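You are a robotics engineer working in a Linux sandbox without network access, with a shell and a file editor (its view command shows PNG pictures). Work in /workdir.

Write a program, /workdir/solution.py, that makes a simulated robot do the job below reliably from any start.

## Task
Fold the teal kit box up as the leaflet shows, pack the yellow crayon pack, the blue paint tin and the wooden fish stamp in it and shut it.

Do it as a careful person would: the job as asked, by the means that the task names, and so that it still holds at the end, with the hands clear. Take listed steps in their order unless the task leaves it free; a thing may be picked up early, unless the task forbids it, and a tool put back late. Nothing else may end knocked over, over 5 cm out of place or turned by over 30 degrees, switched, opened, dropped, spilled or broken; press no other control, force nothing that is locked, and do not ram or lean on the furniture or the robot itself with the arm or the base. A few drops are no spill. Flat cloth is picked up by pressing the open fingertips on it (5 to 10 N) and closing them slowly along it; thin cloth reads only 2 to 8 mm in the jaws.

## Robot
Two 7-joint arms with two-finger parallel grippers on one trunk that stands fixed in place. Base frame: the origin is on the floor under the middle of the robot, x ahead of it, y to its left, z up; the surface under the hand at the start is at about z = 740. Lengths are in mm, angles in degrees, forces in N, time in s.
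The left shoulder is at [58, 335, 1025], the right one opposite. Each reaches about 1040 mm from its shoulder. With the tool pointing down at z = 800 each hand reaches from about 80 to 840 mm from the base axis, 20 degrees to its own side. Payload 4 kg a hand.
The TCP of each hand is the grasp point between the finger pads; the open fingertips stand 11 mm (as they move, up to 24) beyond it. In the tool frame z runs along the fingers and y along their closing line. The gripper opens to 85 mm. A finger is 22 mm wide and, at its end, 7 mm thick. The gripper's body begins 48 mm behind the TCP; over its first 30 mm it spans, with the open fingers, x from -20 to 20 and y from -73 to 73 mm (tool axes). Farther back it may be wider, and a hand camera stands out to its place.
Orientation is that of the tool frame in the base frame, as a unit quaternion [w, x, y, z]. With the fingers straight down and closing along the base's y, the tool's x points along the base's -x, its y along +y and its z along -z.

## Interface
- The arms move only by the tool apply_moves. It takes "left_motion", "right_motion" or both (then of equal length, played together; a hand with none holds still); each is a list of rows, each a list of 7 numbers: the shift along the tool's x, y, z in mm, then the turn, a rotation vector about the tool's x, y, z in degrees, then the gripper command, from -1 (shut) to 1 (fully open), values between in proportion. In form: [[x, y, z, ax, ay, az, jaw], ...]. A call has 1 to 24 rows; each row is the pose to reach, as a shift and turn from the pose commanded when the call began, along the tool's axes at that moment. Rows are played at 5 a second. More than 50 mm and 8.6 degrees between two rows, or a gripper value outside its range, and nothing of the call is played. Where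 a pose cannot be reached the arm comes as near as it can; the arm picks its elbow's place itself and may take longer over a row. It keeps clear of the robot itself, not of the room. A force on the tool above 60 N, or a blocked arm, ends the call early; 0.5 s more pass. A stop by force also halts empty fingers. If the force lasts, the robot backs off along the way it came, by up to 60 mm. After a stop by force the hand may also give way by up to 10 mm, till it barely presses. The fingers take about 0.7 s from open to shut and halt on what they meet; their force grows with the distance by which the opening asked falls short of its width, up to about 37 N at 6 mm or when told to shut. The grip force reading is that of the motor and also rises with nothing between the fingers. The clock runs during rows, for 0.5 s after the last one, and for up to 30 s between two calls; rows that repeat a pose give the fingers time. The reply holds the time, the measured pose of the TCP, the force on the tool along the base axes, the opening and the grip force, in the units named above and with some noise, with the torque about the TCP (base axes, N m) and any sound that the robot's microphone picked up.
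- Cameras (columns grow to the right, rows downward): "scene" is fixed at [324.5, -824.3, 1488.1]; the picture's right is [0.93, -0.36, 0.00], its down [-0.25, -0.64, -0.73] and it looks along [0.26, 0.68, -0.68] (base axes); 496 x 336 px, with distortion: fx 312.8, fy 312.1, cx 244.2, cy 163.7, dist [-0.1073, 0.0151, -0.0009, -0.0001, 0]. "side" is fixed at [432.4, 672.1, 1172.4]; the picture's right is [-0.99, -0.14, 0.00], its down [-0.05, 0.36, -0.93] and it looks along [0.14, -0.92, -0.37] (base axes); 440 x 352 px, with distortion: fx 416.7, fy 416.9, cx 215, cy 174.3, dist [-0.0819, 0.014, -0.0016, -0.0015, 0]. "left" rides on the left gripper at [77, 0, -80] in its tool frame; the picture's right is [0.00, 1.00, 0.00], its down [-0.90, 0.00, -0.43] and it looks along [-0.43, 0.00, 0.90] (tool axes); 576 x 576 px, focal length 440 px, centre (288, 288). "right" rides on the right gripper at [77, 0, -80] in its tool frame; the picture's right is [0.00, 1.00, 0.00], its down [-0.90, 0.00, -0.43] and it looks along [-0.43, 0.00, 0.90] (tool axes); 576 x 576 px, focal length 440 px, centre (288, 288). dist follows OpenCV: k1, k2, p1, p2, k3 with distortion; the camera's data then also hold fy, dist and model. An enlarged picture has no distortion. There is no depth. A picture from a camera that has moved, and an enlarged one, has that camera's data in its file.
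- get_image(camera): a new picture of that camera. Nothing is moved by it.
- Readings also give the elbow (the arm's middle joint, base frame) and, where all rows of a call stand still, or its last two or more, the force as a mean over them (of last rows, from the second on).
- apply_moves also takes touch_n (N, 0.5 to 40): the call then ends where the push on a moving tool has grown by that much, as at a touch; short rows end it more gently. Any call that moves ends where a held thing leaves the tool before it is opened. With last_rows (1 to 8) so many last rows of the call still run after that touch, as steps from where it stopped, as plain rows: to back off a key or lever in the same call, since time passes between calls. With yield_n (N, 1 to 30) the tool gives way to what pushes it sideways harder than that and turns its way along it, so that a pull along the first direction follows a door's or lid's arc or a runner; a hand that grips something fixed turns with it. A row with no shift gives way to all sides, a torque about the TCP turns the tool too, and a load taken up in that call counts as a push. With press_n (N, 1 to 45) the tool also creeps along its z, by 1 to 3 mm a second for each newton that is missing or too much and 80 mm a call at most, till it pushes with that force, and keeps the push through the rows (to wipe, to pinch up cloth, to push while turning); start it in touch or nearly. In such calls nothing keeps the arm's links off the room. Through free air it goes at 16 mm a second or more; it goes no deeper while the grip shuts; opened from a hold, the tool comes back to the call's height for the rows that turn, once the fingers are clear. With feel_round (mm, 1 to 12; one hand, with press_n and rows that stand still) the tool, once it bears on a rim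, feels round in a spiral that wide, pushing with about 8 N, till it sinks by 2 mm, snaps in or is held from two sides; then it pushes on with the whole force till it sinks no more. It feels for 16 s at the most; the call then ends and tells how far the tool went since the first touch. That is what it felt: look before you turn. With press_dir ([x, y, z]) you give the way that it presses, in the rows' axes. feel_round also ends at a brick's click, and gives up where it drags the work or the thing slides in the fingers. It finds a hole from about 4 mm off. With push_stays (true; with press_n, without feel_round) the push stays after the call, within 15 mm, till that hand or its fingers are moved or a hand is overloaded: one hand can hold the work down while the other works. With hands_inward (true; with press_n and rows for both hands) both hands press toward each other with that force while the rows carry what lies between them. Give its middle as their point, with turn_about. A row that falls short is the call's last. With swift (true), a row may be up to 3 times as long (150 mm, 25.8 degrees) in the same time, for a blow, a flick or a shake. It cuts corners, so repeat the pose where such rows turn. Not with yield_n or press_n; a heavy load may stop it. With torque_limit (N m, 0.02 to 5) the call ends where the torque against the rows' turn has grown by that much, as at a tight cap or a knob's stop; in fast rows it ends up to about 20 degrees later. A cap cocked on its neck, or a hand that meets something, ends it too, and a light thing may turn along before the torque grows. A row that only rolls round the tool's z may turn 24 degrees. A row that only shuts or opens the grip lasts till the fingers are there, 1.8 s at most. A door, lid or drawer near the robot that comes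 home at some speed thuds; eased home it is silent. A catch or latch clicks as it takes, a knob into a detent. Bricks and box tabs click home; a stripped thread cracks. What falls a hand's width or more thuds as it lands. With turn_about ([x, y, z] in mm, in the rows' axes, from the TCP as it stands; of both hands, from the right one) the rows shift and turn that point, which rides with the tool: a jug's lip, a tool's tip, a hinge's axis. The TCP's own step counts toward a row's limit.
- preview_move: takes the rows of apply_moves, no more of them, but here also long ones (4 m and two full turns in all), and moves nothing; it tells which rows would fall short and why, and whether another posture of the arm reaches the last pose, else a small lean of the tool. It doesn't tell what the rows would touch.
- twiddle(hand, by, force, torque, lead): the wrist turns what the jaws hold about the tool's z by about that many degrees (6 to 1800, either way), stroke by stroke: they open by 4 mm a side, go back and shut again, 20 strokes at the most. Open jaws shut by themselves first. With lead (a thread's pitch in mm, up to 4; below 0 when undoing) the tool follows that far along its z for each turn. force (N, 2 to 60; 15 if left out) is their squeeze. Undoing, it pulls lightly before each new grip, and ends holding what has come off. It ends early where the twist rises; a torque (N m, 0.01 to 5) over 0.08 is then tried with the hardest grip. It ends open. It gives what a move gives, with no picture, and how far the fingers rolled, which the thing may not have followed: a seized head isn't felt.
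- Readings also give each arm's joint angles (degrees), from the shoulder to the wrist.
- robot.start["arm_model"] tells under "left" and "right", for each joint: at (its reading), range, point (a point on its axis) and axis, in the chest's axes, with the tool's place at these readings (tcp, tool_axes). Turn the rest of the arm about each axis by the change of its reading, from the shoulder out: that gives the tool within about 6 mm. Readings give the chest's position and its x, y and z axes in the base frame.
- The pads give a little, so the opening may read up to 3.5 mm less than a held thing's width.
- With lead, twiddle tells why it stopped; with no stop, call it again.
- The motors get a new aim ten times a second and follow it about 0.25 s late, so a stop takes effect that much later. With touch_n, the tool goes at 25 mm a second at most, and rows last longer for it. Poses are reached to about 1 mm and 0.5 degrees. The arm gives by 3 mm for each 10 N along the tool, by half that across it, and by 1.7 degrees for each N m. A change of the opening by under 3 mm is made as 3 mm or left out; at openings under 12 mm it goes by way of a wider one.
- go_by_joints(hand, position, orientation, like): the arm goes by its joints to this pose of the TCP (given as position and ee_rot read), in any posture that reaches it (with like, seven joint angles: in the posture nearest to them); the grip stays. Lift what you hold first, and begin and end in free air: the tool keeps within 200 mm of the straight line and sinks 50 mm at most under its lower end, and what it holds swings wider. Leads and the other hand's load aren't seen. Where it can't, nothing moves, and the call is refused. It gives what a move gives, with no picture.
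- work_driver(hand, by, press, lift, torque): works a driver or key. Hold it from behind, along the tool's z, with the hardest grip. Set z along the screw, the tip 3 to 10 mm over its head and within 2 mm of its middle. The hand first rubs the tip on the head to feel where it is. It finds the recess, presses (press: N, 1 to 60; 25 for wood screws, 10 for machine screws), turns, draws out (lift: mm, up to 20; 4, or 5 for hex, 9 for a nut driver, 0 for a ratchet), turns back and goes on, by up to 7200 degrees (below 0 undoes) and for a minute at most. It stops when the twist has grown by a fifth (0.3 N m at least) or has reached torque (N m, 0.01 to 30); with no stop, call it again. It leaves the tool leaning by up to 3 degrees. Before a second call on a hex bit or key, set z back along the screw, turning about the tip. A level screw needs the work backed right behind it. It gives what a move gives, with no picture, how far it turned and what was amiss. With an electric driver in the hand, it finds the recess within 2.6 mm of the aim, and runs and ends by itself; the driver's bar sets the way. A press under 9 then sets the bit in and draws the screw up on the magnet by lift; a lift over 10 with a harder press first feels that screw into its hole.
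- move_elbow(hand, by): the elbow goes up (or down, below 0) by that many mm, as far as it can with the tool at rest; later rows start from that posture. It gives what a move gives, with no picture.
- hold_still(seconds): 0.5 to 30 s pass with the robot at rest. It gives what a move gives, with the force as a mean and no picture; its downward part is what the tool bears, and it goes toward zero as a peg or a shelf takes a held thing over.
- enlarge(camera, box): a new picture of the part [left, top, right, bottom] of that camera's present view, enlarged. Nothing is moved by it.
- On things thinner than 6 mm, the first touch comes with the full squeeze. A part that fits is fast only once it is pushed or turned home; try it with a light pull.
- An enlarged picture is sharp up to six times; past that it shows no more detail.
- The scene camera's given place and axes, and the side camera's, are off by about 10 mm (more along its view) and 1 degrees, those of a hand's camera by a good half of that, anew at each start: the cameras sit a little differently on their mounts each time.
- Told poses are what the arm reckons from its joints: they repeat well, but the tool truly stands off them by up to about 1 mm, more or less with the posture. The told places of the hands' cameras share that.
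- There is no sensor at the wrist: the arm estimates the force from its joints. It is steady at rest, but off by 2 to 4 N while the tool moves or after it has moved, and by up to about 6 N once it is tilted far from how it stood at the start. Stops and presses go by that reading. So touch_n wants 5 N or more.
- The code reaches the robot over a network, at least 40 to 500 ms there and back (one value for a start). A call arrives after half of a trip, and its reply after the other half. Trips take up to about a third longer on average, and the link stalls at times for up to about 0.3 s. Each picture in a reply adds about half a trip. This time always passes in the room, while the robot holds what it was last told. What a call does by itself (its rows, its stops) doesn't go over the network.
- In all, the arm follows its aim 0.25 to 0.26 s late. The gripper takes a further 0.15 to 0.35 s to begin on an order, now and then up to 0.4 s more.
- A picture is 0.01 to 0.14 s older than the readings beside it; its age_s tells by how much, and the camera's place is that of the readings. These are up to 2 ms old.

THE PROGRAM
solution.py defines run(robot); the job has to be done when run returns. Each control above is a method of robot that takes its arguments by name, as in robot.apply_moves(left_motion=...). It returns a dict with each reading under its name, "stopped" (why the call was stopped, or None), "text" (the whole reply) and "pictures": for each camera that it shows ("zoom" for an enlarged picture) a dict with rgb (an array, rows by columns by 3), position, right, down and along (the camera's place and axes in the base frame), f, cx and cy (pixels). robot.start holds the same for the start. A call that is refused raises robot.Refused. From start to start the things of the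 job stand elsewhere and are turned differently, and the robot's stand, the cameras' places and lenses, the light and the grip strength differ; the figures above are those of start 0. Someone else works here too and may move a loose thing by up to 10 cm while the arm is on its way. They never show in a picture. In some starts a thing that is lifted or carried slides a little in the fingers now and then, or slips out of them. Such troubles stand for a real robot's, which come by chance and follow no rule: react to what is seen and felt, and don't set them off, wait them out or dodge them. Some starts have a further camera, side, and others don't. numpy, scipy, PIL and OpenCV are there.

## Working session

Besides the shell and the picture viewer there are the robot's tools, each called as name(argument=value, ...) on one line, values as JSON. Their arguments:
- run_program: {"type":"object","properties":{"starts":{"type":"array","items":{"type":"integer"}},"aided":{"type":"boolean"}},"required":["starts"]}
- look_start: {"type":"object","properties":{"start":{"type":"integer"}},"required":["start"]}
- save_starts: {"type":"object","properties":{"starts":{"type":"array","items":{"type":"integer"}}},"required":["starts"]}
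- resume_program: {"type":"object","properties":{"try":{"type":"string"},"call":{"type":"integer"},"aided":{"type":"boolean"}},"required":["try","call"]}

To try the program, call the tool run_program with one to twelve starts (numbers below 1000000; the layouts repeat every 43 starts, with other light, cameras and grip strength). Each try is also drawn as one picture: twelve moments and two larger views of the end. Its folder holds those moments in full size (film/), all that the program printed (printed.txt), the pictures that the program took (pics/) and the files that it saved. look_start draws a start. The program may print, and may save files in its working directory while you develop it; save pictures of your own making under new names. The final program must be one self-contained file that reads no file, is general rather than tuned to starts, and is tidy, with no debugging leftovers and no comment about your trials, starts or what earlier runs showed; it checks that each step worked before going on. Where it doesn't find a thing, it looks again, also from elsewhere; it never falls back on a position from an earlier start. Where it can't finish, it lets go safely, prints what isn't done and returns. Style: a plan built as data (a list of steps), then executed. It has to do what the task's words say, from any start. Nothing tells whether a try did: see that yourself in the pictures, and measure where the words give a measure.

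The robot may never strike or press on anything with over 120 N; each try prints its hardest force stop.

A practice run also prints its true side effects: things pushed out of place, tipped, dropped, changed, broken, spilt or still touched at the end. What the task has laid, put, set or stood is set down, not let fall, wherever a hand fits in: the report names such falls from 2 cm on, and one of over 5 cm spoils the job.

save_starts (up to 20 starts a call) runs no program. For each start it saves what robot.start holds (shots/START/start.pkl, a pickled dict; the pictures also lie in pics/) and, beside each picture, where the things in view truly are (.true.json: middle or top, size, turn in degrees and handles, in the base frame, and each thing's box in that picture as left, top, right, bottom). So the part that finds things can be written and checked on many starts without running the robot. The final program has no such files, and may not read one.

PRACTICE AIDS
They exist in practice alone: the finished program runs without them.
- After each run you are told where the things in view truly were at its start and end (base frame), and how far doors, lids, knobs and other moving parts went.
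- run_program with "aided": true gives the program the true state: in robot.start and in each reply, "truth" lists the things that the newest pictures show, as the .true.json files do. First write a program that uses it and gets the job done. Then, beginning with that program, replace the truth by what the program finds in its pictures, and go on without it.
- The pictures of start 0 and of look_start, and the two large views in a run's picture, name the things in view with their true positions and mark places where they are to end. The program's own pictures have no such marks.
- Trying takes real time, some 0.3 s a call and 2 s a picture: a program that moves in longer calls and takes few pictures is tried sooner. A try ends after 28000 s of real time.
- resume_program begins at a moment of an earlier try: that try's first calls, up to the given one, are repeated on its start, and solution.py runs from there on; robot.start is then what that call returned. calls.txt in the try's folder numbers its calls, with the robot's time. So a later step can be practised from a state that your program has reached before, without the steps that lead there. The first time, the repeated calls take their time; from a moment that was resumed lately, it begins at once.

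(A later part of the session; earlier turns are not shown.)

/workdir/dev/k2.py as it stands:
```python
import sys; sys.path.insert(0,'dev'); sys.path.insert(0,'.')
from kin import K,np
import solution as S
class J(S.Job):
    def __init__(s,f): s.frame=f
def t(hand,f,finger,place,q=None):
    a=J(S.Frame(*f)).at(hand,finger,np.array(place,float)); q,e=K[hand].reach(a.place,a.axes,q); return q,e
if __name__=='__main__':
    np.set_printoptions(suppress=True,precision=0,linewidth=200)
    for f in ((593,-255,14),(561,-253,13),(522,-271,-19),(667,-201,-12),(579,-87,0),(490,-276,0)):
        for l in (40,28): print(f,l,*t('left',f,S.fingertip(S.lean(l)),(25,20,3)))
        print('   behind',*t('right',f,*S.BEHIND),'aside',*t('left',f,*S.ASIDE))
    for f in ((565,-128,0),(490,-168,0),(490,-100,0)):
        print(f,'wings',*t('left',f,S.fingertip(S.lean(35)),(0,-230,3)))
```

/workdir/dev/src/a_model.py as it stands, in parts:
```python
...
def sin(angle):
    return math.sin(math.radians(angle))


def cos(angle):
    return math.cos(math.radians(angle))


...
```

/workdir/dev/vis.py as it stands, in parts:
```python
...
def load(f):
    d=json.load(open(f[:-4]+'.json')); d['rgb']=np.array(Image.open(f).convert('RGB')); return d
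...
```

```bash
cd /workdir; head -c 29000 dev/src/e_job.py
```

```text
# ---------------------------------------------------------------- working at the box

def lookout(x, y, z, axes):
    """A station from which an open hand looks: how it is held, and its place in the box frame."""
    return Finger(axes, np.zeros(3), OPEN), vec(x, y, z)


OVER = lookout(0, 53, 260, lean(yaw=-90))
BEHIND = lookout(-60, -300, 220, lean(-25))
ASIDE = lookout(-60, 300, 220, lean(25))
ACROSS = lookout(-60, 100, 200, lean(yaw=90))
ROOM = Frame(0, 0, 0)


class Job:
    """What is known of the box, and the moves and looks that the steps are made of."""

    def __init__(self, robot):
        self.robot, self.arms = robot, Arms(robot)
        self.frame = None
        self.angles = {}        # of the creases
        self.loose = set()      # the creases that are measured at each look
        self.mounts = {}
        self.views = {}
        self.berth = None       # where the box is being slid to

    def at(self, hand, finger, place, frame=None):
        """The aim that brings the finger's point to a place in the box frame, or in the given frame."""
        frame = frame or self.frame
        point = frame.to_base(place)
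        axes = reaching(hand, point, frame.axes @ finger.axes, finger.point)
        return Aim(point - axes @ finger.point, axes, finger.gap)

    def tip(self, hand, finger):
        place, axes, _ = self.arms.measured(hand)
        return self.frame.from_base(place + axes @ finger.point)

    def trace(self, hand, finger, places, stride=40.0, rest=0):
        self.arms.move({hand: [self.at(hand, finger, place) for place in places] + [STAY] * rest}, stride)

    def descend(self, hand, finger, place, height=75.0, frame=None):
        """Go over a place and come down to it gently."""
        self.arms.move({hand: [self.at(hand, finger, vec(*place[:2], height), frame)]})
        self.arms.catch_up(hand)
        if self.arms.move({hand: [self.at(hand, finger, place, frame)]}, 10, touch=12):
            raise Trouble(f"something is in the way of the {hand} hand")

    def hold(self, hand, spot, to_y, force):
        """Pin the card with one hand, and see with the other that it lies where it was last seen."""
        other, station = (RIGHT, BEHIND) if hand == LEFT else (LEFT, ASIDE)
        finger = fingertip(lean(to_y))
        self.stand({other: station, hand: (finger, vec(*spot, 120))})
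        self.descend(hand, finger, vec(*spot, CARD + 11), 50)
        wanted = self.arms.force(hand) + force * Z
        self.trace(hand, finger, [vec(*spot, CARD + 1 - 0.55 * force)], 6, rest=1)
        for _ in range(3):
            excess = self.arms.force(hand) - wanted
            if np.abs(excess).max() < 3.5:
                break
            self.arms.shift(hand, np.clip(0.55 * excess, -8, 8), 4, rest=1)
        frame, _, share = fit_box([self.view(other)], self.frame, self.angles)
        if share < 0.25 or math.dist(frame[:2], self.frame[:2]) > 12:
            raise Trouble("the box has moved")

    def clear(self):
        """Let go of the card and raise both hands."""
        ways = {}
        for hand in SHOULDERS:
            place, axes, gap = self.arms.measured(hand)
            if place[2] < TABLE + 150:
                pinching = gap > self.arms.aim[hand].gap + 1.5
                back = place + 20 * (Z - axes[:, 2])
                ways[hand] = ([Aim(gap=min(gap + 20, OPEN)), STAY, STAY] * pinching
                              + [Aim(place), Aim(place + 4 * Z), Aim(back), Aim(vec(*back[:2], TABLE + 170))])
        if ways:
            self.arms.move(ways, 30, slack=math.inf)

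    def stand(self, stations, frame=None):
        self.arms.move({hand: [self.at(hand, *station, frame)] for hand, station in stations.items()}, slack=math.inf)
        for hand in stations:
            self.arms.catch_up(hand)

    def view(self, camera):
        picture = self.robot.get_image(camera=camera)["pictures"][camera]
        self.views[camera] = View(picture, camera, self.mounts.get(camera, np.zeros(6)))
        return self.views[camera]

    def look(self, *questions, station=OVER):
        """Measure the box's place and creases. A question lists the states that some creases may now be in."""
        self.clear()
        for place in (station, station, BEHIND if station is OVER else OVER, station):
            self.stand({RIGHT: place, LEFT: ASIDE})
            views = [self.view(RIGHT), self.view(LEFT)]
            before = self.frame
            share = self.measure(views, questions)
            if share < 0.5:
                self.frame = search_box(views, self.angles, before, 130, 36)
                share = self.measure(views, questions)
            if share < 0.3:
                self.frame = search_box(views + [self.view("scene")], self.angles, before, 250, 60)
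            elif place is station and math.dist(self.frame[:2], before[:2]) < 40:
                return
        raise Trouble("the box is not to be seen")

    def measure(self, views, questions):
        for states in questions:
            self.angles.update(likeliest(views, self.frame, self.angles, states))
        self.frame, self.angles, share = fit_box(views, self.frame, self.angles, sorted(self.loose))
        return share


# ---------------------------------------------------------------- bringing the box within reach

WORK_X = 490.0


def survey(job):
    """Find the blank, and learn from it how the hands' cameras sit on their mounts."""
    views = [job.view(camera) for camera in ("scene", LEFT, RIGHT)]
    job.frame, job.mounts = search_box(views, {}, Frame(550, -100, 0), 350, 60), {}
    views = []
    for stations in ({RIGHT: BEHIND, LEFT: ACROSS}, {RIGHT: OVER, LEFT: ASIDE}):
        job.stand(stations)
        views += [job.view(RIGHT), job.view(LEFT)]
    job.frame = search_box(views, {}, job.frame, 130, 12)
    job.frame, _, share = fit_box(views, job.frame, {}, calibrate=True, reaches=(20, 14, 8, 4, 3))
    if share < 0.6:
        raise Trouble("the pictures of the blank do not agree")
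    job.mounts = {view.camera: view.mount for view in views}


def surveyed(job):
    return bool(job.mounts)


def table_edge(job, least):
    """The first x from least on at which the right hand feels the table, beyond the end of the lid."""
    finger, y = fingertip(lean(), x=-11), job.frame.y - 440
    job.descend(RIGHT, finger, vec(least, y, 6), frame=ROOM)
    for x in np.arange(least, job.frame.x, 15):
        if job.arms.move({RIGHT: [job.at(RIGHT, finger, vec(x, y, -6), ROOM)]}, 3, touch=7):
            job.clear()
            return x
        job.arms.move({RIGHT: [job.at(RIGHT, finger, vec(x + on, y, 6), ROOM) for on in (0, 15)]})
    raise Trouble("the table's edge was not found")


def free_to(job, x):
    """The y up to which the table is clear ahead of the front wall, if the box lies at this x."""
    job.stand({LEFT: ASIDE}, job.frame._replace(x=x, yaw=0))
    view = job.view(LEFT)
    ys = job.frame.y + np.arange(100, 372, 2.0)
    taken = is_foreign(*np.moveaxis(view.from_above(view.rgb, x + np.arange(-85, 110, 2.0), ys, 6), 2, 0))
    taken = cv2.morphologyEx(taken.astype(np.uint8), cv2.MORPH_OPEN, np.ones((5, 5), np.uint8)).any(axis=0)
    return ys[taken].min(initial=ys[-1])


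def slide(job, room, most_y):
    """Pull the box by its near side till it lies square to the robot, with so much room ahead of its middle."""
    x = job.berth.x if job.berth else table_edge(job, min(job.frame.x, WORK_X) - 110) + 110
    job.berth = Frame(x, min(free_to(job, x) - room, most_y), 0)
    if berthed(job):
        return
    finger, spot = fingertip(lean(yaw=-90), 36), vec(-93, -35, 28)
    job.descend(RIGHT, finger, spot)
    if job.arms.grip(RIGHT, 0) < 1.5:
        raise Trouble("the near side was missed")
    job.arms.move({RIGHT: [job.at(RIGHT, finger, spot, job.berth)._replace(gap=0), STAY]}, 10)
    job.frame = job.berth


def berthed(job, *_):
    off = np.subtract(job.frame, job.berth or math.inf)
    return abs(off[0]) < 10 and -20 < off[1] < 8 and abs(off[2]) < 3


def slid(job, *_):
    job.look()
    return berthed(job)


# ---------------------------------------------------------------- folding

def rim(hinge, out, length, angle):
    """The point so far from a crease on the outer face of a panel that stands at this angle."""
    return hinge + length * (cos(angle) * out + sin(angle) * Z) - CARD / 2 * (cos(angle) * Z - sin(angle) * out)


def behind_rim(hinge, out, length, angle):
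    """Where a fingertip pushes a panel over: under its rim while it rises, on its face once it is past upright."""
    if angle > 90:
        return rim(hinge, out, length - 12, angle)
    place = rim(hinge, out, length - np.interp(angle, (40, 80), (6, 0)), angle)
    return vec(*place[:2], max(place[2] - 12, 1.5))


def pry_path(hinge, out, length, push):
    """Along the table into a panel's rim. The finger bears on the table, or it would ride up over the card."""
    flat = vec(*rim(hinge, out, length, 0)[:2], -3.5)
    return [flat + 6 * out + 3 * Z, flat + 6 * out, flat, flat - push * out]


# its length; the fingers that pry it up and that push it over; how far it is overbent so that it springs
# back to about upright; the least angle at which it may then stand
Fold = namedtuple("Fold", "length pry push overbend least")
FAR_EDGE, NEAR_EDGE = fingertip(lean(), x=11), fingertip(lean(), x=-11)
FOLDS = {
    "far side": Fold(53.5, FAR_EDGE, FAR_EDGE, 165, 78),
    "near side": Fold(53.5, NEAR_EDGE, NEAR_EDGE, 165, 78),
    "far wing": Fold(45.5, FAR_EDGE, FAR_EDGE, 150, 70),
    "near wing": Fold(45.5, NEAR_EDGE, NEAR_EDGE, 150, 70),
    "flap": Fold(45.0, fingertip(lean(-10), 30, y=-15), fingertip(lean(-15), y=7, back=1.3), 152, 65),
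}


def bend(job, name):
    """Pry a short panel off the table by its rim, then get behind it and overbend it."""
    length, pry, push, overbend, _ = FOLDS[name]
    hinge, out, arms = PANELS[name].hinge, PANELS[name].out, job.arms
    job.loose.add(name)
    path, holding = pry_path(hinge, out, length, 10), arms.aim[LEFT]
    job.descend(RIGHT, pry, path[0] + 7 * Z, 65)
    arms.move({RIGHT: [job.at(RIGHT, pry, place) for place in path] + [STAY],
               LEFT: [STAY] * 5 + [Aim(holding.place + job.frame.axes @ out * 5)]}, 4)
    arms.move({RIGHT: [job.at(RIGHT, pry, rim(hinge, out, length - 9, a) - Z) for a in np.linspace(0, 56, 14)]
               + [STAY, job.at(RIGHT, pry, rim(hinge, out, length + 8, 56))],
               LEFT: [STAY] * 15 + [holding]}, 6)
    clear = path[0] + 3 * out + 50 * Z
    arms.move({RIGHT: [job.at(RIGHT, pry, clear)] + [job.at(RIGHT, push, clear)] * (1 if push is pry else 4)
               + [job.at(RIGHT, push, path[0] + z * Z) for z in (8, 3)]}, 12)
    job.trace(RIGHT, push, [behind_rim(hinge, out, length, a) for a in np.linspace(12, overbend, 20)])
    arms.wait(3.5)
    back = [behind_rim(hinge, out, length, a) for a in np.linspace(overbend, 60, 6)]
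    job.trace(RIGHT, push, back + [vec(*back[-1][:2], 85)], 16)


def unbent(job, names):
    return [name for name in names if job.angles.get(name, 0) < FOLDS[name].least]


def fold(job, names, hold):
    job.hold(LEFT, *hold)
    for name in unbent(job, names):
        bend(job, name)


def ear_states(job, names):
    """Ears may get bent outward as their side is overbent."""
    ears = [ear for ear, p in PANELS.items() if p.parent in names and job.angles.get(ear, 0) < 60]
    return [[{ear: angle} for angle in (-35, -15, 0)] for ear in ears]


def stand_up(job, names, _):
    questions = [[{name: angle} for angle in (85, 70, 55, 25, 0)] for name in names if name != "flap"]
    if "flap" in names:
        job.look([{"flap": angle} for angle in (85, 70, 55, 25, 0)], station=BEHIND)
        job.loose.discard("flap")
    job.look(*questions, *ear_states(job, names))
    return not unbent(job, names)


def untucked(job, names):
    return [name for name in names if job.angles.get(name, 0) < 60]


def tuck_ear(job, hand, finger, name):
    """Swing an ear in round its upright crease, well past square."""
    hinge = PANELS[name].hinge
    sx, sy = np.sign(hinge[:2])

    def behind_ear(angle):
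        along, off = vec(-sx * sin(angle), sy * cos(angle)), vec(sx * cos(angle), sy * sin(angle))
        clearance = CARD / 2 + np.abs(off) @ (11, 7.5, 0)
        return vec(91.5 * sx, hinge[1], np.interp(angle, (20, 100), (8, 22))) + 42 * along + clearance * off

    job.descend(hand, finger, behind_ear(-65))
    job.trace(hand, finger, [behind_ear(a) for a in np.linspace(-55, 165, 21)])
    job.arms.wait(3.5)
    job.trace(hand, finger, [behind_ear(a) for a in np.linspace(150, 70, 5)] + [vec(*behind_ear(70)[:2], 80)])


def tuck_ears(job, names, hand):
    if hand == LEFT:
        job.hold(RIGHT, (0, -25), -28, 30)
    else:
        job.hold(LEFT, (0, 20), 35, 30)
    for name in untucked(job, names):
        tuck_ear(job, hand, fingertip(lean(15 if hand == LEFT else -10)), name)


def tucked(job, names, _):
    job.look(*([{name: angle} for angle in (90, 20, 0, -35)] for name in names))
    return not untucked(job, names)


FRONT = 111.8   # from the front crease to the rim of the inner wall, lying flat
STRIP = ("front wall", "wall top", "inner wall")
LOCKED = dict(zip(STRIP, (90, 82, 98)))
STRIP_STATES = [dict(zip(STRIP, angles)) for angles in (
    (45, 15, 0), (33, 20, 0), (20, 15, 5), (55, 30, 10), (52, 56, 35), (70, 60, 45), (0, 6, 0), (0, 0, 0))]


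def square_sides(job):
    """Push both sides upright, which brings the tops of the front ears down level."""
    for sx in (1, -1):
        finger = fingertip(lean(15), x=11 * sx)
        job.descend(LEFT, finger, vec(112 * sx, 50, 40))
        job.trace(LEFT, finger, [vec(x * sx, 50, 40) for x in (100, 94, 88, 88, 88, 88, 94, 108)]
                  + [vec(108 * sx, 50, 100)])


def raise_front(job):
    """Pry the front strip up by its rim and bend it past upright, so that a finger can get behind it."""
    hinge, pad = PANELS["front wall"].hinge, fingertip(lean(10), 30, y=15)
    path = pry_path(hinge, Y, FRONT, 8)
    job.descend(LEFT, pad, path[0] + 7 * Z, 50)
    job.trace(LEFT, pad, path, 4, rest=1)
    job.trace(LEFT, pad, [rim(hinge, Y, FRONT - np.interp(a, (0, 30, 70), (7, 9, 4)), a)
                          - np.interp(a, (0, 70), (1, 14)) * Z for a in 100 * np.linspace(0, 1, 22) ** 1.4], rest=2)
    job.trace(LEFT, pad, [rim(hinge, Y, FRONT + 15, 100)], 8)
    job.stand({LEFT: ASIDE})
    job.angles.update(likeliest([job.view(LEFT)], job.frame, job.angles, STRIP_STATES))


def roll_front(job):
    """Roll the front strip over the ears, then pinch it and rock it till its tabs click into the base."""
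    hinge, arms, gap = PANELS["front wall"].hinge, job.arms, 42

    def outer(to_y, place):
        return job.at(LEFT, fingertip(lean(to_y), gap, y=-gap / 2 - 7, back=1.3), place)

    def inner(to_y, y, z):
        return job.at(LEFT, fingertip(lean(to_y), gap, y=-gap / 2), vec(0, y, z))

    def pinching(to_y, width):
        return job.at(LEFT, Finger(lean(to_y), 6 * Z, 0), vec(0, 98 - width / 2, 28))

    if job.angles["wall top"] < 45:
        arms.move({LEFT: [outer(8, vec(0, 195, 150)), outer(8, vec(0, 195, 65))]
                   + [outer(8, rim(hinge, Y, FRONT - 4, a) - 11 * Z) for a in np.linspace(45, 90, 10)] + [STAY]})
        arms.move({LEFT: [outer(8 + a / 7.5, rim(hinge + WALL * Z, Y, 44, 90 + a)) for a in np.linspace(5, 90, 18)]})
    else:
        arms.move({LEFT: [inner(20, 100, 120)]})
        arms.move({LEFT: [inner(20, 95, 60), inner(20, 65, 55)]}, 5)
    arms.move({LEFT: [inner(*stage) for stage in (
        (14, 58, 45), (8, 58, 35), (0, 58, 22), (0, 66, 16), (0, 76, 11))] + [STAY] * 2}, 3)
    clicks = arms.clicks
    arms.move({LEFT: [pinching(0, 26)] + [STAY] * 3})
    for to_y in (-9, 9) * 6:
        arms.move({LEFT: [pinching(to_y, arms.measured(LEFT).gap)] + [STAY] * 3})
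        if arms.clicks >= clicks + 2:
            break
    arms.move({LEFT: [pinching(0, arms.measured(LEFT).gap)] + [STAY] * 2})


def lock_front(job):
    job.hold(RIGHT, (0, -45), -28, 30)
    square_sides(job)
    job.angles.update({"far side": 90, "near side": 90})
    for _ in range(4):
        if job.angles.get("front wall", 0) > 10:
            return roll_front(job)
        raise_front(job)
    raise Trouble("the front strip keeps slipping off the finger")


def front_locked(job):
    job.loose.clear()
    job.look([LOCKED] + STRIP_STATES)
    return job.angles["front wall"] == LOCKED["front wall"]


def slope(angle):
    return vec(0, -cos(angle), sin(angle))


def on_lid(wall, lid, along, inward=0.0):
    """The point so far along the lid and off its inner face, with the back wall and the lid at these angles."""
    return PANELS["back wall"].hinge + WALL * slope(wall) + along * slope(wall + lid) + inward * slope(wall + lid + 90)


def raise_back(job):
    """Take the lid by its near wing and stand the back wall up, which leaves it raised off the table."""
    job.hold(LEFT, (20, -30), 28, 25)
    job.loose = {"back wall", "lid"}

    def on_wing(wall, gap, inward=20.5):
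        lid = -wall / 9
        return job.at(RIGHT, fingertip(lean(wall + lid - 50, -90), gap), on_lid(wall, lid, 115, inward) - 87 * X)

    job.arms.move({RIGHT: [on_wing(0, 40, 130)]})
    job.arms.catch_up(RIGHT)
    if job.arms.move({RIGHT: [on_wing(0, 40)]}, 10, touch=12) or job.arms.grip(RIGHT, 0) < 1:
        raise Trouble("the wing was missed")
    job.arms.move({RIGHT: [on_wing(wall, 0) for wall in np.linspace(6, 90, 15)]})
    job.arms.wait(4)
    job.arms.move({RIGHT: [on_wing(wall, 0) for wall in np.linspace(84, 42, 8)]})
    job.arms.grip(RIGHT, 30)
    job.arms.move({RIGHT: [on_wing(42, 30, 100)]})


LID_STATES = [{"back wall": wall, "lid": lid} for wall, lid in (
    (88, 92), (88, 75), (80, 55), (70, 30), (55, 10), (40, -5), (30, -10), (20, -10), (10, -5), (0, 0))]


def back_raised(job):
    job.look(LID_STATES)
    return job.angles["back wall"] > 8


# ---------------------------------------------------------------- packing

BOARD = 8.0
CARRY = 76.0


def seek(job, good):
    """Look for a thing with the left camera, from several places."""
    for x, y in ((20, 280), (120, 330), (-60, 230), (0, 100), (0, 430)):
        job.stand({LEFT: lookout(x, y, 240, lean())})
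        place = find_good(job.view(LEFT), good, BOARD + good.size[2], job.frame.to_base(vec(x + 60, y)), 280)
        if place:
            return place
    raise Trouble("it is not to be seen")


def grasp_frame(good, place):
    """The frame in which the hand, unturned, has its fingers on the sides by which the thing is gripped."""
    return place._replace(yaw=wrap(place.yaw + 90 * (1 - good.across), -45, 180))


def pick(job, good, axes):
    """Take a thing up with the left hand; returns the frame of the place where it was gripped."""
    arms, width = job.arms, good.size[good.across]
    finger = fingertip(axes, width + 18)
    place = seek(job, good)
    for _ in range(4):
        grasp = grasp_frame(good, place)
        arms.move({LEFT: [job.at(LEFT, finger, 110 * Z, grasp)._replace(gap=OPEN)]})
        seen = find_good(job.view(LEFT), good, BOARD + good.size[2], place, 130)
        settled = seen and math.dist(seen[:2], place[:2]) < 10
        place = seen or seek(job, good)
        if settled:
            break
    grasp = grasp_frame(good, place)
    job.descend(LEFT, finger, (BOARD + 8) * Z, 70, grasp)
    arms.move({LEFT: [job.at(LEFT, finger, -4 * Z, grasp)]}, 2, touch=6)
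    arms.shift(LEFT, 6.5 * Z)
    if abs(arms.grip(LEFT, 0) - width + 1.5) > 4:
        raise Trouble("the fingers did not shut on its sides")
    return grasp


def carry(job, good, axes, target):
    """Lift the held thing over the walls, take it to the target frame, set it down there and let go."""
    arms, width = job.arms, good.size[good.across]
    finger = fingertip(axes, width)._replace(gap=0)
    arms.shift(LEFT, (CARRY - job.tip(LEFT, finger)[2]) * Z, 15)
    arms.move({LEFT: [job.at(LEFT, finger, CARRY * Z, target)]}, 20)
    if arms.measured(LEFT).gap < width - 6:
        raise Trouble("it slipped out of the fingers")
    job.descend(LEFT, finger, 20 * Z, CARRY, target)
    arms.move({LEFT: [job.at(LEFT, finger, -3 * Z, target)]}, 2, touch=6)
    arms.grip(LEFT, width + 10)
    arms.shift(LEFT, 80 * Z, 15)


def pack(job, name):
    good = GOODS[name]
    job.stand({RIGHT: BEHIND})
    middle = job.frame.to_base(vec(*good.slot[:2]))
    target = Frame(*middle[:2], job.frame.yaw)
    axes = target.axes.T @ job.at(LEFT, fingertip(lean()), 6 * Z, target).axes
    origin = pick(job, good, axes)
    try:
        carry(job, good, axes, target)
    except Trouble:
        if job.arms.measured(LEFT).gap > good.size[good.across] - 6:
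            carry(job, good, axes, origin)
        raise


def inside(job, good):
    place = find_good(job.views[RIGHT], good, CARD + good.size[2], job.frame, 90)
    if not place:
        return False
    corners = [place.to_base(vec(sx * good.size[0], sy * good.size[1]) / 2) for sx in (-1, 1) for sy in (-1, 1)]
    return np.abs(job.frame.from_base(corners)[:, :2] - (0, -3)).max() < 92


def packed(job, name):
    job.look()
    return inside(job, GOODS[name])


# ---------------------------------------------------------------- shutting

def shut(job):
    """Push the lid over against the left hand, steer its flap in behind the front wall and press it home."""
    arms = job.arms

    def behind_lid(wall, lid, along):
        finger = fingertip(lean(np.interp(wall + lid, (100, 180), (-45, -20))), y=5, back=0.8)
        return job.at(RIGHT, finger, on_lid(wall, lid, along, -CARD / 2))

    def on_flap(lid, push):
        return job.at(LEFT, fingertip(lean(55)), on_lid(90, lid, LID + 5.5 - push, 24))

    job.stand({RIGHT: BEHIND})
    stop, pusher = fingertip(lean(50)), fingertip(lean(-45), y=5, back=0.8)
    job.descend(LEFT, stop, vec(0, 118, 30))
    job.trace(LEFT, stop, [vec(0, 105, 30)], 5)
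    job.trace(RIGHT, pusher, [vec(0, -400, 200)])
    job.descend(RIGHT, pusher, vec(0, -390, 20))
    job.trace(RIGHT, pusher, [vec(0, -345, 14)], 10)
    stages = np.array([(4, 0, 162), (25, 0, 162), (45, 5, 160), (55, 10, 140), (66, 20, 110), (72, 30, 110),
                       (79, 45, 115), (85, 60, 120), (90, 64, 120)])
    arms.move({RIGHT: [behind_lid(*(a + (b - a) * k)) for a, b in zip(stages, stages[1:])
                       for k in (0, 1 / 3, 2 / 3, 1)]}, 10)
    job.trace(LEFT, stop, [vec(0, 120, 40), vec(0, 120, 110)])
    arms.move({LEFT: [on_flap(64, -8)]})
    arms.move({LEFT: [on_flap(64, 7), STAY]}, 4)
    arms.move({LEFT: [on_flap(lid, 7) for lid in range(66, 81, 2)] + [STAY],
               RIGHT: [behind_lid(90, lid, 125) for lid in range(66, 81, 2)] + [STAY]})
    arms.shift(LEFT, job.frame.axes @ vec(0, 30, 10))
    arms.shift(LEFT, job.frame.axes @ vec(0, 70, 70))
    arms.move({RIGHT: [behind_lid(90, lid, 135) for lid in (85, 92)] + [STAY] * 2}, 3)
    for _ in range(3):
        arms.wait(30)
    arms.shift(RIGHT, 25 * Z, 3)


def is_shut(job):
    job.clear()
    job.arms.wait(10)
    job.look(LID_STATES)
    return job.angles["back wall"] + job.angles["lid"] > 174


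# ---------------------------------------------------------------- the plan

Step = namedtuple("Step", "title action check arguments", defaults=((),))
PLAN = [
    Step("find the blank", survey, surveyed),
    Step("fold the near side up", fold, stand_up, (["near side"], ((25, 20), 40, 35))),
    Step("slide the blank within reach", slide, slid, (246, -110)),
    Step("fold the far side up", fold, stand_up, (["far side"], ((-15, 20), 40, 35))),
    Step("turn the back ears in", tuck_ears, tucked, (["far back ear", "near back ear"], RIGHT)),
    Step("turn the front ears in", tuck_ears, tucked, (["far front ear", "near front ear"], LEFT)),
    Step("roll the front wall in and lock its tabs", lock_front, front_locked),
    Step("slide the lid within reach", slide, slid, (138, -100)),
    Step("fold the lid's wings and flap up", fold, stand_up, (["far wing", "near wing", "flap"], ((0, -230), 35, 30))),
    Step("raise the back wall", raise_back, back_raised),
    *(Step(f"pack the {name}", pack, packed, (name,)) for name in GOODS),
    Step("shut the lid", shut, is_shut),
]
TRIES = 4


def carry_out(job, step):
    """Do a step until its check passes; tells whether it did."""
    for _ in range(TRIES):
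        try:
            step.action(job, *step.arguments)
        except (Trouble, job.robot.Refused) as trouble:
            print(f"{step.title}: {trouble}")
        try:
            if step.check(job, *step.arguments):
                return True
        except (Trouble, job.robot.Refused) as trouble:
            print(f"{step.title}, checking: {trouble}")
    return False


def run(robot):
    job = Job(robot)
    for index, step in enumerate(PLAN):
        if not carry_out(job, step):
            job.clear()
            print("Not done: " + "; ".join(rest.title for rest in PLAN[index:]) + ".")
            return
    print("The box is folded, packed and shut.")
```

View /workdir/start0/pics/000_scene.png

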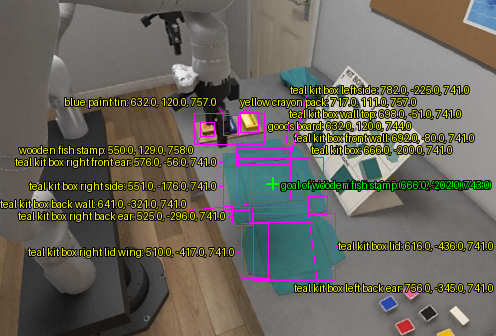

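```bash
cd /workdir; cut -c1-260 runs/044_start1/moves.txt | head -90; cat dev/k3.py | head -60
```

```text
== find the blank #1
[1] 0 survey:611>view:576 pic scene
[2] 0 survey:611>view:576 pic left
[3] 0 survey:611>view:576 pic right
[4] 4 survey:615>stand:571  l:[-49.7 234.6 248. ] F[ 0.4 -1.5 -0.1] g85 r:[ -67.4 -243.6  220.6] F[ 0.8  1.1 -1.2] g85  box[ 7.9 -5.2] -1.0 TEXT['right hand out of reach, approached as far as the arm can: row 8 (row 8: joint 6, 7 at its end (1 is at the should
[5] 4 survey:616>view:576 pic right
[6] 4 survey:616>view:576 pic left
[7] 9 survey:615>stand:571  l:[-60.4 295.5 210.8] F[ 0.8 -0.2  0.1] g85 r:[  0.3  53.9 249.1] F[-0.2  0.9  1.3] g85  box[ 7.9 -5.2] -1.0
[8] 9 survey:616>view:576 pic right
[9] 9 survey:616>view:576 pic left
   fit 4 share 0.93 [ 591.  -253.2   14.2] err[ 1.9 -0.6] 0.2  mounts [array([-0.9,  4.2, -7.6, -0.2, -0.1,  0.9]), array([ -0.9,   8.7, -18.2,  -0.6,   0. ,  -0.3])]
== fold the near side up #1
[10] 15 fold:734>hold:544>stand:571  l:[ 25.7  20.5 119.1] F[ 0.8 -1.   0.7] g0 r:[ -55.4 -259.9  213.3] F[1.3 1.2 0.7] g85  box[-1.9  0.6] -0.2 TEXT['right hand out of reach, approached as far as the arm can: row 12 (row 12: joint 6, 7 at its end (1 is at the
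[11] 16 fold:734>hold:545>descend:535  l:[24.6 18.9 50.4] F[ 0.9 -2.3 -0.2] g0  box[-1.9  0.6] -0.2
[12] 18 fold:734>hold:545>descend:537  l:[26.1 20.5 13.6] F[ 1.5 -2.6  0.1] g0  box[-1.9  0.6] -0.2
[13] 20 fold:734>hold:547  l:[27.6 17.6  5.4] F[-2.6  5.8 23.5] g0  box[-0.4 -1.8] -0.2
[14] 21 fold:734>hold:552  l:[27.7 17.5  5.5] F[-0.9  2.2 28.2] g0  box[-0.4 -1.8] -0.2
[15] 23 fold:734>hold:552  l:[27.7 17.6  5.6] F[ 0.3 -1.  31.1] g0  box[-0.4 -1.8] -0.2
[16] 24 fold:734>hold:552  l:[27.8 17.6  5.7] F[ 0.3 -2.1 32.6] g0  box[-0.4 -1.8] -0.2
[17] 24 fold:734>hold:553>view:576 pic right
   fit 1 share 0.89 [ 593.3 -254.9   14.1] err[ 2.3 -0.5] 0.1 
[18] 28 fold:736>bend:714>descend:535  r:[-161.    -1.1   63.6] F[-0.6 -0.2  1.6] g0  box[-0.4 -1.8] -0.2
[19] 31 fold:736>bend:714>descend:537  r:[-161.7    0.3    6.6] F[-0.4 -0.5  0.2] g0  box[-0.4 -1.8] -0.2
[20] 34 fold:736>bend:715  l:[28.2 17.5  6.1] F[0.6 0.5 2.8] g0 r:[-157.7   -0.1   -3.6] F[-2.1 -0.1  2.1] g0  box[ 0.6 -2. ] -0.2 TEXT['stopped in row 9 (left hand): the arm was blocked (hand on something outside); the commanded pose is now the measured one']
[21] 37 stand_up:750>look:582>clear:568  l:[ 27.7  31.3 151.4] F[ 1.7 -0.4 -1.2] g0 r:[-156.8    0.1  146.1] F[-0.8  0.5  1.3] g0  box[ 0.6 -2. ] -0.2
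[22] 40 stand_up:750>look:584>stand:571  l:[-60.2 294.5 209.8] F[ 1.8 -0.6  0.9] g85 r:[ -0.3  53.7 250.5] F[0.9 0.6 3. ] g85  box[ 0.6 -2. ] -0.2
[23] 40 stand_up:750>look:585>view:576 pic right
[24] 40 stand_up:750>look:585>view:576 pic left
   fit 2 share 0.93 [ 593.4 -255.2   14. ] err[ 1.3 -0.5] 0.0 nS=0 nFE=0 nBE=0
== fold the near side up #2
[25] 44 fold:734>hold:544>stand:571  l:[ 24.1  20.2 121.3] F[ 1.   0.2 -0.5] g0 r:[ -55.2 -260.   212.9] F[ 1.4  1.9 -0.6] g85  box[-1.3  0.5] -0.0 TEXT['right hand out of reach, approached as far as the arm can: row 12 (row 12: joint 6, 7 at its end (1 is at 
[26] 46 fold:734>hold:545>descend:535  l:[25.2 19.5 50.6] F[ 1.6 -1.   0.2] g0  box[-1.3  0.5] -0.0
[27] 48 fold:734>hold:545>descend:537  l:[25.1 20.8 12.3] F[ 1.5 -0.7 -0.1] g0  box[-1.3  0.5] -0.0
[28] 50 fold:734>hold:547  l:[26.8 18.3  5.3] F[-4.7  7.3 25. ] g0  box[-0.8 -1.7] -0.0
[29] 51 fold:734>hold:552  l:[26.8 18.2  5.5] F[-0.6  2.2 29.1] g0  box[-0.8 -1.7] -0.0
[30] 52 fold:734>hold:552  l:[26.8 18.3  5.5] F[ 0.5 -0.9 30.8] g0  box[-0.8 -1.7] -0.0
[31] 54 fold:734>hold:552  l:[26.8 18.3  5.5] F[-0.3  1.8 33.8] g0  box[-0.8 -1.7] -0.0
[32] 54 fold:734>hold:553>view:576 pic right
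   fit 1 share 0.90 [ 595.5 -256.8   14. ] err[ 2.5 -0.4] 0.0 nS=0 nFE=0 nBE=0
[33] 56 fold:736>bend:714>descend:535  r:[-162.6   -0.3   64.8] F[0.7 0.6 1.1] g0  box[-0.8 -1.7] -0.0
[34] 60 fold:736>bend:714>descend:537  r:[-162.6    0.7    6.2] F[0.9 0.7 0.9] g0  box[-0.8 -1.7] -0.0
[35] 62 fold:736>bend:715  l:[27.  18.3  5.6] F[ 5.7 -0.9 31.6] g0 r:[-159.6    0.3   -3.5] F[-23.9   0.7   7.7] g0  box[-0.8 -1.7] -0.0
[36] 67 fold:736>bend:717  l:[27.9 18.5  5.4] F[ 0.2 -0.  33. ] g0 r:[-138.4    0.1   51.6] F[ 0.  -0.3  0.8] g0  box[ 1.1 -2.2] -0.0
[37] 69 fold:736>bend:721  r:[-162.5    0.6    2.3] F[-0.1  0.4  1. ] g0  box[ 1.1 -2.2] -0.0
[38] 74 fold:736>bend:723  r:[-62.8  -0.2  13.5] F[0.9 1.  1.2] g0  box[ 4.3 -1.9] 1.0
[39] 78 fold:736>bend:724>wait:486  l:[29.7 19.   5.7] F[ 1.9 -0.1 32.2] g0 r:[-62.8  -0.3  13.8] F[0.8 0.9 1.3] g0  box[ 4.3 -1.9] 1.0
[40] 81 fold:736>bend:726  r:[-128.8   -0.    85.4] F[0.8 1.2 0.5] g0  box[ 4.3 -1.9] 1.0
[41] 84 stand_up:750>look:582>clear:568  l:[ 28.7  32.9 151.8] F[ 0.9 -3.3  0. ] g0 r:[-127.7   -0.1  146. ] F[ 0.5  0.3 -0.1] g0  box[ 4.3 -1.9] 1.0
[42] 87 stand_up:750>look:584>stand:571  l:[-61.  294.2 212. ] F[ 1.  -1.6  1.4] g85 r:[  1.1  52.3 249. ] F[0.2 0.9 0.7] g85  box[ 4.3 -1.9] 1.0
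[43] 87 stand_up:750>look:585>view:576 pic right
[44] 87 stand_up:750>look:585>view:576 pic left
   fit 2 share 0.88 [ 599.4 -255.7   14.7] err[ 1.5 -0.1] -0.3 nS=-0 nFE=-15 nBE=0
== fold the near side up #3
[45] 92 fold:734>hold:544>stand:571  l:[ 26.2  20.6 119.2] F[ 1.3 -2.1  0.2] g0 r:[ -51.3 -255.7  214.2] F[1.5 1.6 0.8] g85  box[-1.5  0.1] 0.3 TEXT['right hand out of reach, approached as far as the arm can: row 12 (row 12: joint 6, 7 at its end (1 is at the 
[46] 93 fold:734>hold:545>descend:535  l:[24.7 19.4 50.5] F[ 0.7 -2.4  1.5] g0  box[-1.5  0.1] 0.3
[47] 95 fold:734>hold:545>descend:537  l:[25.2 21.2 12.8] F[ 0.7 -0.6  1.3] g0  box[-1.5  0.1] 0.3
[48] 97 fold:734>hold:547  l:[27.2 18.   5.1] F[-5.3  8.6 24.9] g0  box[-0.1 -2.4] 0.3
[49] 99 fold:734>hold:552  l:[27.3 17.9  5.2] F[-0.8 -0.1 27.5] g0  box[-0.1 -2.4] 0.3
[50] 100 fold:734>hold:552  l:[27.3 18.   5.3] F[-2.5  3.1 33.6] g0  box[-0.1 -2.4] 0.3
[51] 101 fold:734>hold:552  l:[27.3 18.   5.4] F[ 0.7 -1.3 32.8] g0  box[-0.1 -2.4] 0.3
[52] 101 fold:734>hold:553>view:576 pic right
   fit 1 share 0.91 [ 602.1 -257.4   14.6] err[2.1 0.1] -0.4 nS=-0 nFE=-15 nBE=0
[53] 104 fold:736>bend:714>descend:535  r:[-162.4    0.    65.4] F[-0.2 -0.   1.8] g0  box[-0.1 -2.4] 0.3
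[54] 108 fold:736>bend:714>descend:537  r:[-162.2    0.7    6.6] F[ 0.4 -0.5  0.4] g0  box[-0.1 -2.4] 0.3
[55] 111 fold:736>bend:715  l:[28.6 18.1  6.4] F[-0.5  0.2  2.6] g0 r:[-154.9   -0.6    0.5] F[-1.8  2.1  3.6] g0  box[ 0.9 -2.6] 0.3 TEXT['stopped in row 9 (left hand): the arm was blocked; the commanded pose is now the measured one']
[56] 113 stand_up:750>look:582>clear:568  l:[ 27.9  30.9 150.6] F[ 0.8 -1.2  0.8] g0 r:[-153.6   -0.6  146.4] F[0.9 1.2 0. ] g0  box[ 0.9 -2.6] 0.3
[57] 116 stand_up:750>look:584>stand:571  l:[-60.8 294.6 209.4] F[ 1.5 -0.7 -1.2] g85 r:[  0.6  52.8 248.8] F[ 0.2 -0.4  0.2] g85  box[ 0.9 -2.6] 0.3
[58] 116 stand_up:750>look:585>view:576 pic right
[59] 116 stand_up:750>look:585>view:576 pic left
   fit 2 share 0.93 [ 602.7 -257.7   14.6] err[ 1.7 -0.2] -0.4 nS=0 nFE=0 nBE=0
== fold the near side up #4
[60] 122 fold:734>hold:544>stand:571  l:[ 24.4  19.5 121.2] F[ 1.9 -1.5 -0.1] g0 r:[ -54.5 -257.1  215.8] F[ 1.7  1.  -0.2] g85  box[-1.7  0.2] 0.4 TEXT['right hand out of reach, approached as far as the arm can: row 12 (row 12: joint 6, 7 at its end (1 is at 
[61] 123 fold:734>hold:545>descend:535  l:[25.  19.3 51.1] F[ 1.8 -1.6 -0.2] g0  box[-1.7  0.2] 0.4
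[62] 125 fold:734>hold:545>descend:537  l:[25.  19.9 14. ] F[ 1.8 -1.8 -0.6] g0  box[-1.7  0.2] 0.4
[63] 127 fold:734>hold:547  l:[26.1 18.   5.3] F[-3.4  7.3 23.2] g0  box[-1. -1.] 0.4
[64] 128 fold:734>hold:552  l:[26.  18.   5.5] F[-0.2  1.7 27.1] g0  box[-1. -1.] -0.6
[65] 130 fold:734>hold:552  l:[26.1 18.   5.6] F[ 0.6 -0.9 30. ] g0  box[-1. -1.] -0.6
[66] 131 fold:734>hold:552  l:[26.1 18.   5.6] F[ 0.9 -0.6 31.9] g0  box[-1. -1.] -0.6
[67] 131 fold:734>hold:553>view:576 pic right
   fit 1 share 0.91 [ 604.2 -258.9   14.6] err[ 2.2 -0.4] 0.6 nS=0 nFE=0 nBE=0
[68] 134 fold:736>bend:714>descend:535  r:[-162.     0.6   64.4] F[-0.3  1.2  1.3] g0  box[-1. -1.] -0.6
[69] 138 fold:736>bend:714>descend:537  r:[-161.8   -1.     6. ] F[0.4 1.3 1.2] g0  box[-1. -1.] -0.6
[70] 140 fold:736>bend:715  l:[27.  17.9  6.1] F[1.6 2.6 3.2] g0 r:[-155.2   -0.7    0.7] F[-2.3  0.8  4.5] g0  box[-0.  -1.3] 0.4 TEXT['stopped in row 9 (left hand): the arm was blocked; the commanded pose is now the measured one']
[71] 143 stand_up:750>look:582>clear:568  l:[ 26.5  30.2 151.8] F[ 1.2 -1.2 -0.3] g0 r:[-154.5   -0.8  145.7] F[0.  0.9 1.1] g0  box[-0.  -1.3] 0.4
[72] 147 stand_up:750>look:584>stand:571  l:[-59.5 294.4 210.2] F[ 1.2 -0.3  0. ] g85 r:[  0.1  53.2 247.5] F[0.6 0.9 0.6] g85  box[-0.  -1.3] 0.4
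[73] 147 stand_up:750>look:585>view:576 pic right
[74] 147 stand_up:750>look:585>view:576 pic left
   fit 2 share 0.91 [ 604.9 -258.9   14.6] err[ 1.9 -0.3] -0.4 nS=0 nFE=0 nBE=0
from k2 import *
np.set_printoptions(suppress=True,precision=0,linewidth=200)
F=S.fingertip; L=S.lean
for f in ((565,-128,0),(490,-168,0),(490,-100,0),(565,-100,0),(420,-168,0)):
    print(f)
    for l0 in (-50,-40,-30): print('  wing',l0,*t('right',f,F(L(l0,-90),40),S.on_lid(0,0,115,20.5)-87*S.X),*t('right',f,F(L(l0+80,-90),40),S.on_lid(90,-10,115,20.5)-87*S.X))
    for l in (-45,-35,-25): print('  push',l,*t('right',f,F(L(l)),(0,-390,20)),*t('right',f,F(L(l)),(0,-400,200)))
    print('  flap',*t('right',f,F(L(-15)),(0,-390,3)),'left: stop',*t('left',f,F(L(50)),(0,105,30)),*t('left',f,F(L(55)),(0,90,110)))
```

```bash
cd /workdir/dev; cat k2.py; cat > k4.py <<'E'
from k2 import *
np.set_printoptions(suppress=True,precision=0,linewidth=200)
F=S.fingertip; L=S.lean
for f in ((565,-128,0),(490,-168,0),(490,-100,0),(565,-168,0),(420,-168,0)):
    print(f)
    for l,yw in ((-45,0),(-45,-20),(-45,-35),(-40,-20)): print('  push',l,yw,*t('right',f,F(L(l,yw)),(0,-390,20)),*t('right',f,F(L(l,yw)),(0,-400,130)))
    print('  stop', *[x for l in (50,40) for x in t('left',f,F(L(l)),(0,105,30))], 'flap',*[x for l in (55,45) for x in t('left',f,F(L(l)),(0,90,110))])
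E
python3 k4.py; sed -n '/def shut/,/^def [a-z_]*(.*):$/p' st.py | head -60
```

```text
import sys; sys.path.insert(0,'dev'); sys.path.insert(0,'.')
from kin import K,np
import solution as S
class J(S.Job):
    def __init__(s,f): s.frame=f
def t(hand,f,finger,place,q=None):
    a=J(S.Frame(*f)).at(hand,finger,np.array(place,float)); q,e=K[hand].reach(a.place,a.axes,q); return q,e
if __name__=='__main__':
    np.set_printoptions(suppress=True,precision=0,linewidth=200)
    for f in ((593,-255,14),(561,-253,13),(522,-271,-19),(667,-201,-12),(579,-87,0),(490,-276,0)):
        for l in (40,28): print(f,l,*t('left',f,S.fingertip(S.lean(l)),(25,20,3)))
        print('   behind',*t('right',f,*S.BEHIND),'aside',*t('left',f,*S.ASIDE))
    for f in ((565,-128,0),(490,-168,0),(490,-100,0)):
        print(f,'wings',*t('left',f,S.fingertip(S.lean(35)),(0,-230,3)))
(565, -128, 0)
  push -45 0 [ -54.  110. -135.   53.   87.  115.  175.] 14.09178077850291 [ -56.   96. -125.   48.   70.  115.  175.] 0.2896299178692433
  push -45 -20 [ -59.  102. -111.   51.   67.  104.  162.] 0.0025998088084655765 [ -59.   89. -105.   47.   53.  107.  160.] 0.0012783273720769197
  push -45 -35 [-61.  93. -87.  51.  46.  94. 155.] 0.00023647578018714404 [-60.  81. -83.  47.  35. 100. 154.] 0.0003313469904360891
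  push -40 -20 [ -60.   99. -106.   56.   66.  100.  159.] 0.0007147669198106296 [ -60.   87. -102.   51.   54.  104.  159.] 0.00034390317296071086
  stop [-24.  84. -73.  91.  46.  31. 141.] 0.0010286026874266275 [-17.  74. -64.  89.  41.  33. 137.] 0.0006701943690280681 flap [-25.  81. -79.  91.  40.  33. 141.] 0.0011505357265604041 [-19.  70. -71.  88.  36.  36. 138.] 0.0007889268835927435
(490, -168, 0)
  push -45 0 [ -65.  111. -129.   61.   80.  117.  175.] 13.605208021446822 [ -67.   96. -120.   57.   64.  116.  175.] 1.6067603059296343
  push -45 -20 [ -70.  103. -109.   60.   65.  106.  163.] 0.0027956503033060294 [ -70.   90. -104.   57.   51.  108.  161.] 0.0008638431775957237
  push -45 -35 [-72.  94. -89.  60.  49.  96. 155.] 0.00011176195029613088 [-71.  82. -87.  57.  37. 101. 154.] 0.00028256635938113
  push -40 -20 [ -71.  100. -106.   65.   65.  103.  160.] 0.0013709280531556697 [ -70.   87. -103.   61.   53.  106.  159.] 0.00032401092429698206
  stop [-18.  75. -61. 104.  42.  12. 135.] 0.0004437289380674203 [-10.  65. -56. 102.  37.  17. 130.] 0.0002517792891692616 flap [-21.  72. -70. 104.  36.  16. 136.] 0.0005754390768241233 [-14.  62. -64. 101.  32.  21. 132.] 0.00037293944894830483
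(490, -100, 0)
  push -45 0 [ -67.  111. -120.   74.   73.  108.  168.] 0.012037648442161509 [ -68.   98. -119.   71.   60.  108.  164.] 0.00270847385315919
  push -45 -20 [-72. 100. -98.  74.  56.  93. 156.] 1.7973369441949532e-05 [-72.  87. -98.  71.  45.  97. 154.] 0.00035462281089538585
  push -45 -35 [-72.  88. -79.  74.  39.  82. 152.] 0.0015009083543058197 [-72.  77. -80.  71.  29.  89. 151.] 0.0016938860902938157
  push -40 -20 [-72.  95. -93.  78.  55.  88. 155.] 0.00032025029513337255 [-72.  83. -95.  74.  45.  94. 153.] 0.0007050450079163685
  stop [-29.  78. -66. 107.  45.  19. 138.] 0.0008761133897229243 [-21.  67. -59. 106.  40.  20. 133.] 0.00048733108771725314 flap [-31.  75. -74. 107.  39.  22. 139.] 0.0010079719749186062 [-25.  64. -69. 105.  34.  25. 135.] 0.0006594873897293696
(565, -168, 0)
  push -45 0 [ -54.  108. -137.   46.   90.  117.  175.] 46.45951211491219 [ -55.   95. -129.   41.   76.  117.  175.] 34.678975716157034
  push -45 -20 [ -57.  102. -117.   41.   73.  110.  169.] 0.07018651408842541 [ -57.   89. -106.   36.   57.  113.  168.] 0.08886545676471554
  push -45 -35 [-59.  95. -95.  41.  54. 102. 158.] 0.002435995213774422 [-58.  83. -86.  36.  39. 108. 159.] 0.007528771798670065
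  push -40 -20 [ -58.  100. -113.   47.   73.  107.  165.] 0.012812590413828557 [ -58.   87. -105.   41.   59.  110.  165.] 0.017556988535275306
  stop [-18.  83. -70.  89.  44.  28. 139.] 0.000879538266341152 [-11.  73. -62.  86.  39.  31. 135.] 0.0005242291524013528 flap [-20.  80. -76.  89.  39.  30. 140.] 0.000986455027184697 [-14.  70. -69.  86.  34.  34. 136.] 0.0006295651593525798
(420, -168, 0)
  push -45 0 [ -77.  110. -118.   73.   70.  113.  175.] 2.440983068084762 [ -77.   97. -117.   70.   58.  114.  171.] 0.013633573623026817
  push -45 -20 [ -80.  103. -105.   73.   61.  104.  160.] 0.002014269363946744 [ -80.   90. -103.   70.   48.  106.  159.] 0.00018171903306073118
  push -45 -35 [-82.  93. -87.  73.  47.  93. 154.] 0.00032893907870787175 [-81.  81. -87.  70.  36.  99. 153.] 0.0006078039337365263
  push -40 -20 [ -81.  100. -102.   78.   62.  100.  158.] 0.0007038049749285523 [ -80.   87. -102.   73.   50.  104.  157.] 5.7249035061618485e-05
  stop [-14.  67. -53. 117.  39.  -3. 132.] 8.444224233738535e-05 [ -5.  58. -48. 114.  35.   3. 125.] 3.406918489075595e-05 flap [-19.  65. -64. 117.  34.   2. 134.] 6.124589109127091e-05 [-12.  55. -60. 114.  29.   9. 129.] 0.00012796027862777918
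def shut(A,d=150):
    h='right'; A.frame(); loc=(0,5,23)
    A.way('left',[A.T((0,125,120),lean(50),(0,0,23.8)),A.T((0,104,30),lean(50),(0,0,23.8))])
    def at(bw,l,t=-1.5): return A.T(lid_pt(bw,l,d,t),lean(np.interp(bw+l,(38,180),(-70,-20))),loc)
    A.j[h]=-1
    A.way(h,[(A.W(0,-400,300),A.B@lean(-30)),A.T((0,-370,90),lean(-70),loc),at(28,0)])
    P=[(28,0),(40,0),(55,10),(66,20),(72,30),(79,45),(85,60),(88,70),(90,76),(90,82),(90,90)]
    for a,b in zip(P,P[1:]):
        A.way(h,[at(*np.add(np.multiply(a,1-k),np.multiply(b,k))) for k in (1/3,2/3,1)]+[(None,)],step=10); A.say(b,h)
def shut(A):
```

```bash
cd /workdir; python3 - <<'E'
import json,glob,numpy as np
rows=[]
for s in range(43):
    T={}
    for f in glob.glob(f'shots/{s}/pics/*.true.json')+glob.glob(f'shots/{s}/*.true.json'):
        d=json.load(open(f)); d=d['things'] if isinstance(d,dict) else d
        for e in d: T[e['name']]=e
    b=T.get('goods board'); k=T.get('teal kit box')
    if s==0: print(T.keys(), b)
    if not b: print(s,'no board'); continue
    c=np.array(b['centre'][:2]); a=np.radians(b['yaw']); R=np.array([[np.cos(a),-np.sin(a)],[np.sin(a),np.cos(a)]])
    P=np.array([c+R@(np.array(b['size'][:2])*[i,j]/2) for i in(-1,1) for j in(-1,1)])
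    rows.append((s,*k['centre'][:2],k['yaw'],*c,b['yaw'],P[:,1].min(),P[:,0].min()))
np.set_printoptions(suppress=True,precision=0,linewidth=200)
r=np.array(rows); print(r[np.argsort(r[:,7])][:14])
E
```

```text
dict_keys(['teal kit box', 'yellow crayon pack', 'teal kit box inside', 'blue paint tin', 'wooden fish stamp', 'teal kit box right back ear', 'teal kit box right side', 'teal kit box right lid wing', 'teal kit box back wall', 'goods board', 'teal kit box right front ear', 'teal kit box lid', 'teal kit box front wall', 'teal kit box left back ear', 'teal kit box wall top', 'teal kit box left side']) {'name': 'goods board', 'centre': [632.0, 120.0, 744.0], 'size': [130.0, 250.0, 8.0], 'yaw': -96.0, 'tilt': 0, 'foot_top_z': [740.0, 748.0], 'box': [98, 186, 248, 420]}
14 no board
15 no board
27 no board
42 no board
[[  13.  559. -250. -167.  540.   65.  -73.  -34.  401.]
 [  33.  521. -269.  161.  532.   64.  -91.   -3.  406.]
 [   1.  589. -253. -166.  621.   70.  -93.   -1.  493.]
 [  18.  636. -200. -179.  578.  103.  -79.   15.  443.]
 [  29.  551. -184. -179.  546.  112.  -77.   21.  410.]
 [   6.  652. -202.  162.  608.  120.  -74.   23.  470.]
 [   0.  666. -200.  168.  632.  120.  -96.   42.  501.]
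 [  24.  643. -196. -165.  634.  124.  -88.   55.  507.]
 [  35.  572. -186. -179.  626.  129.  -89.   62.  500.]
 [  10.  631. -148.  174.  620.  172.  -97.   92.  488.]
 [   3.  655. -176. -173.  559.  177.  -81.   93.  425.]
 [   7.  625. -147.  177.  621.  161.  -91.   94.  495.]
 [  16.  613. -187. -171.  527.  183.  -98.  101.  394.]
 [  34.  560. -131.  176.  556.  179.  -85.  103.  426.]]
```

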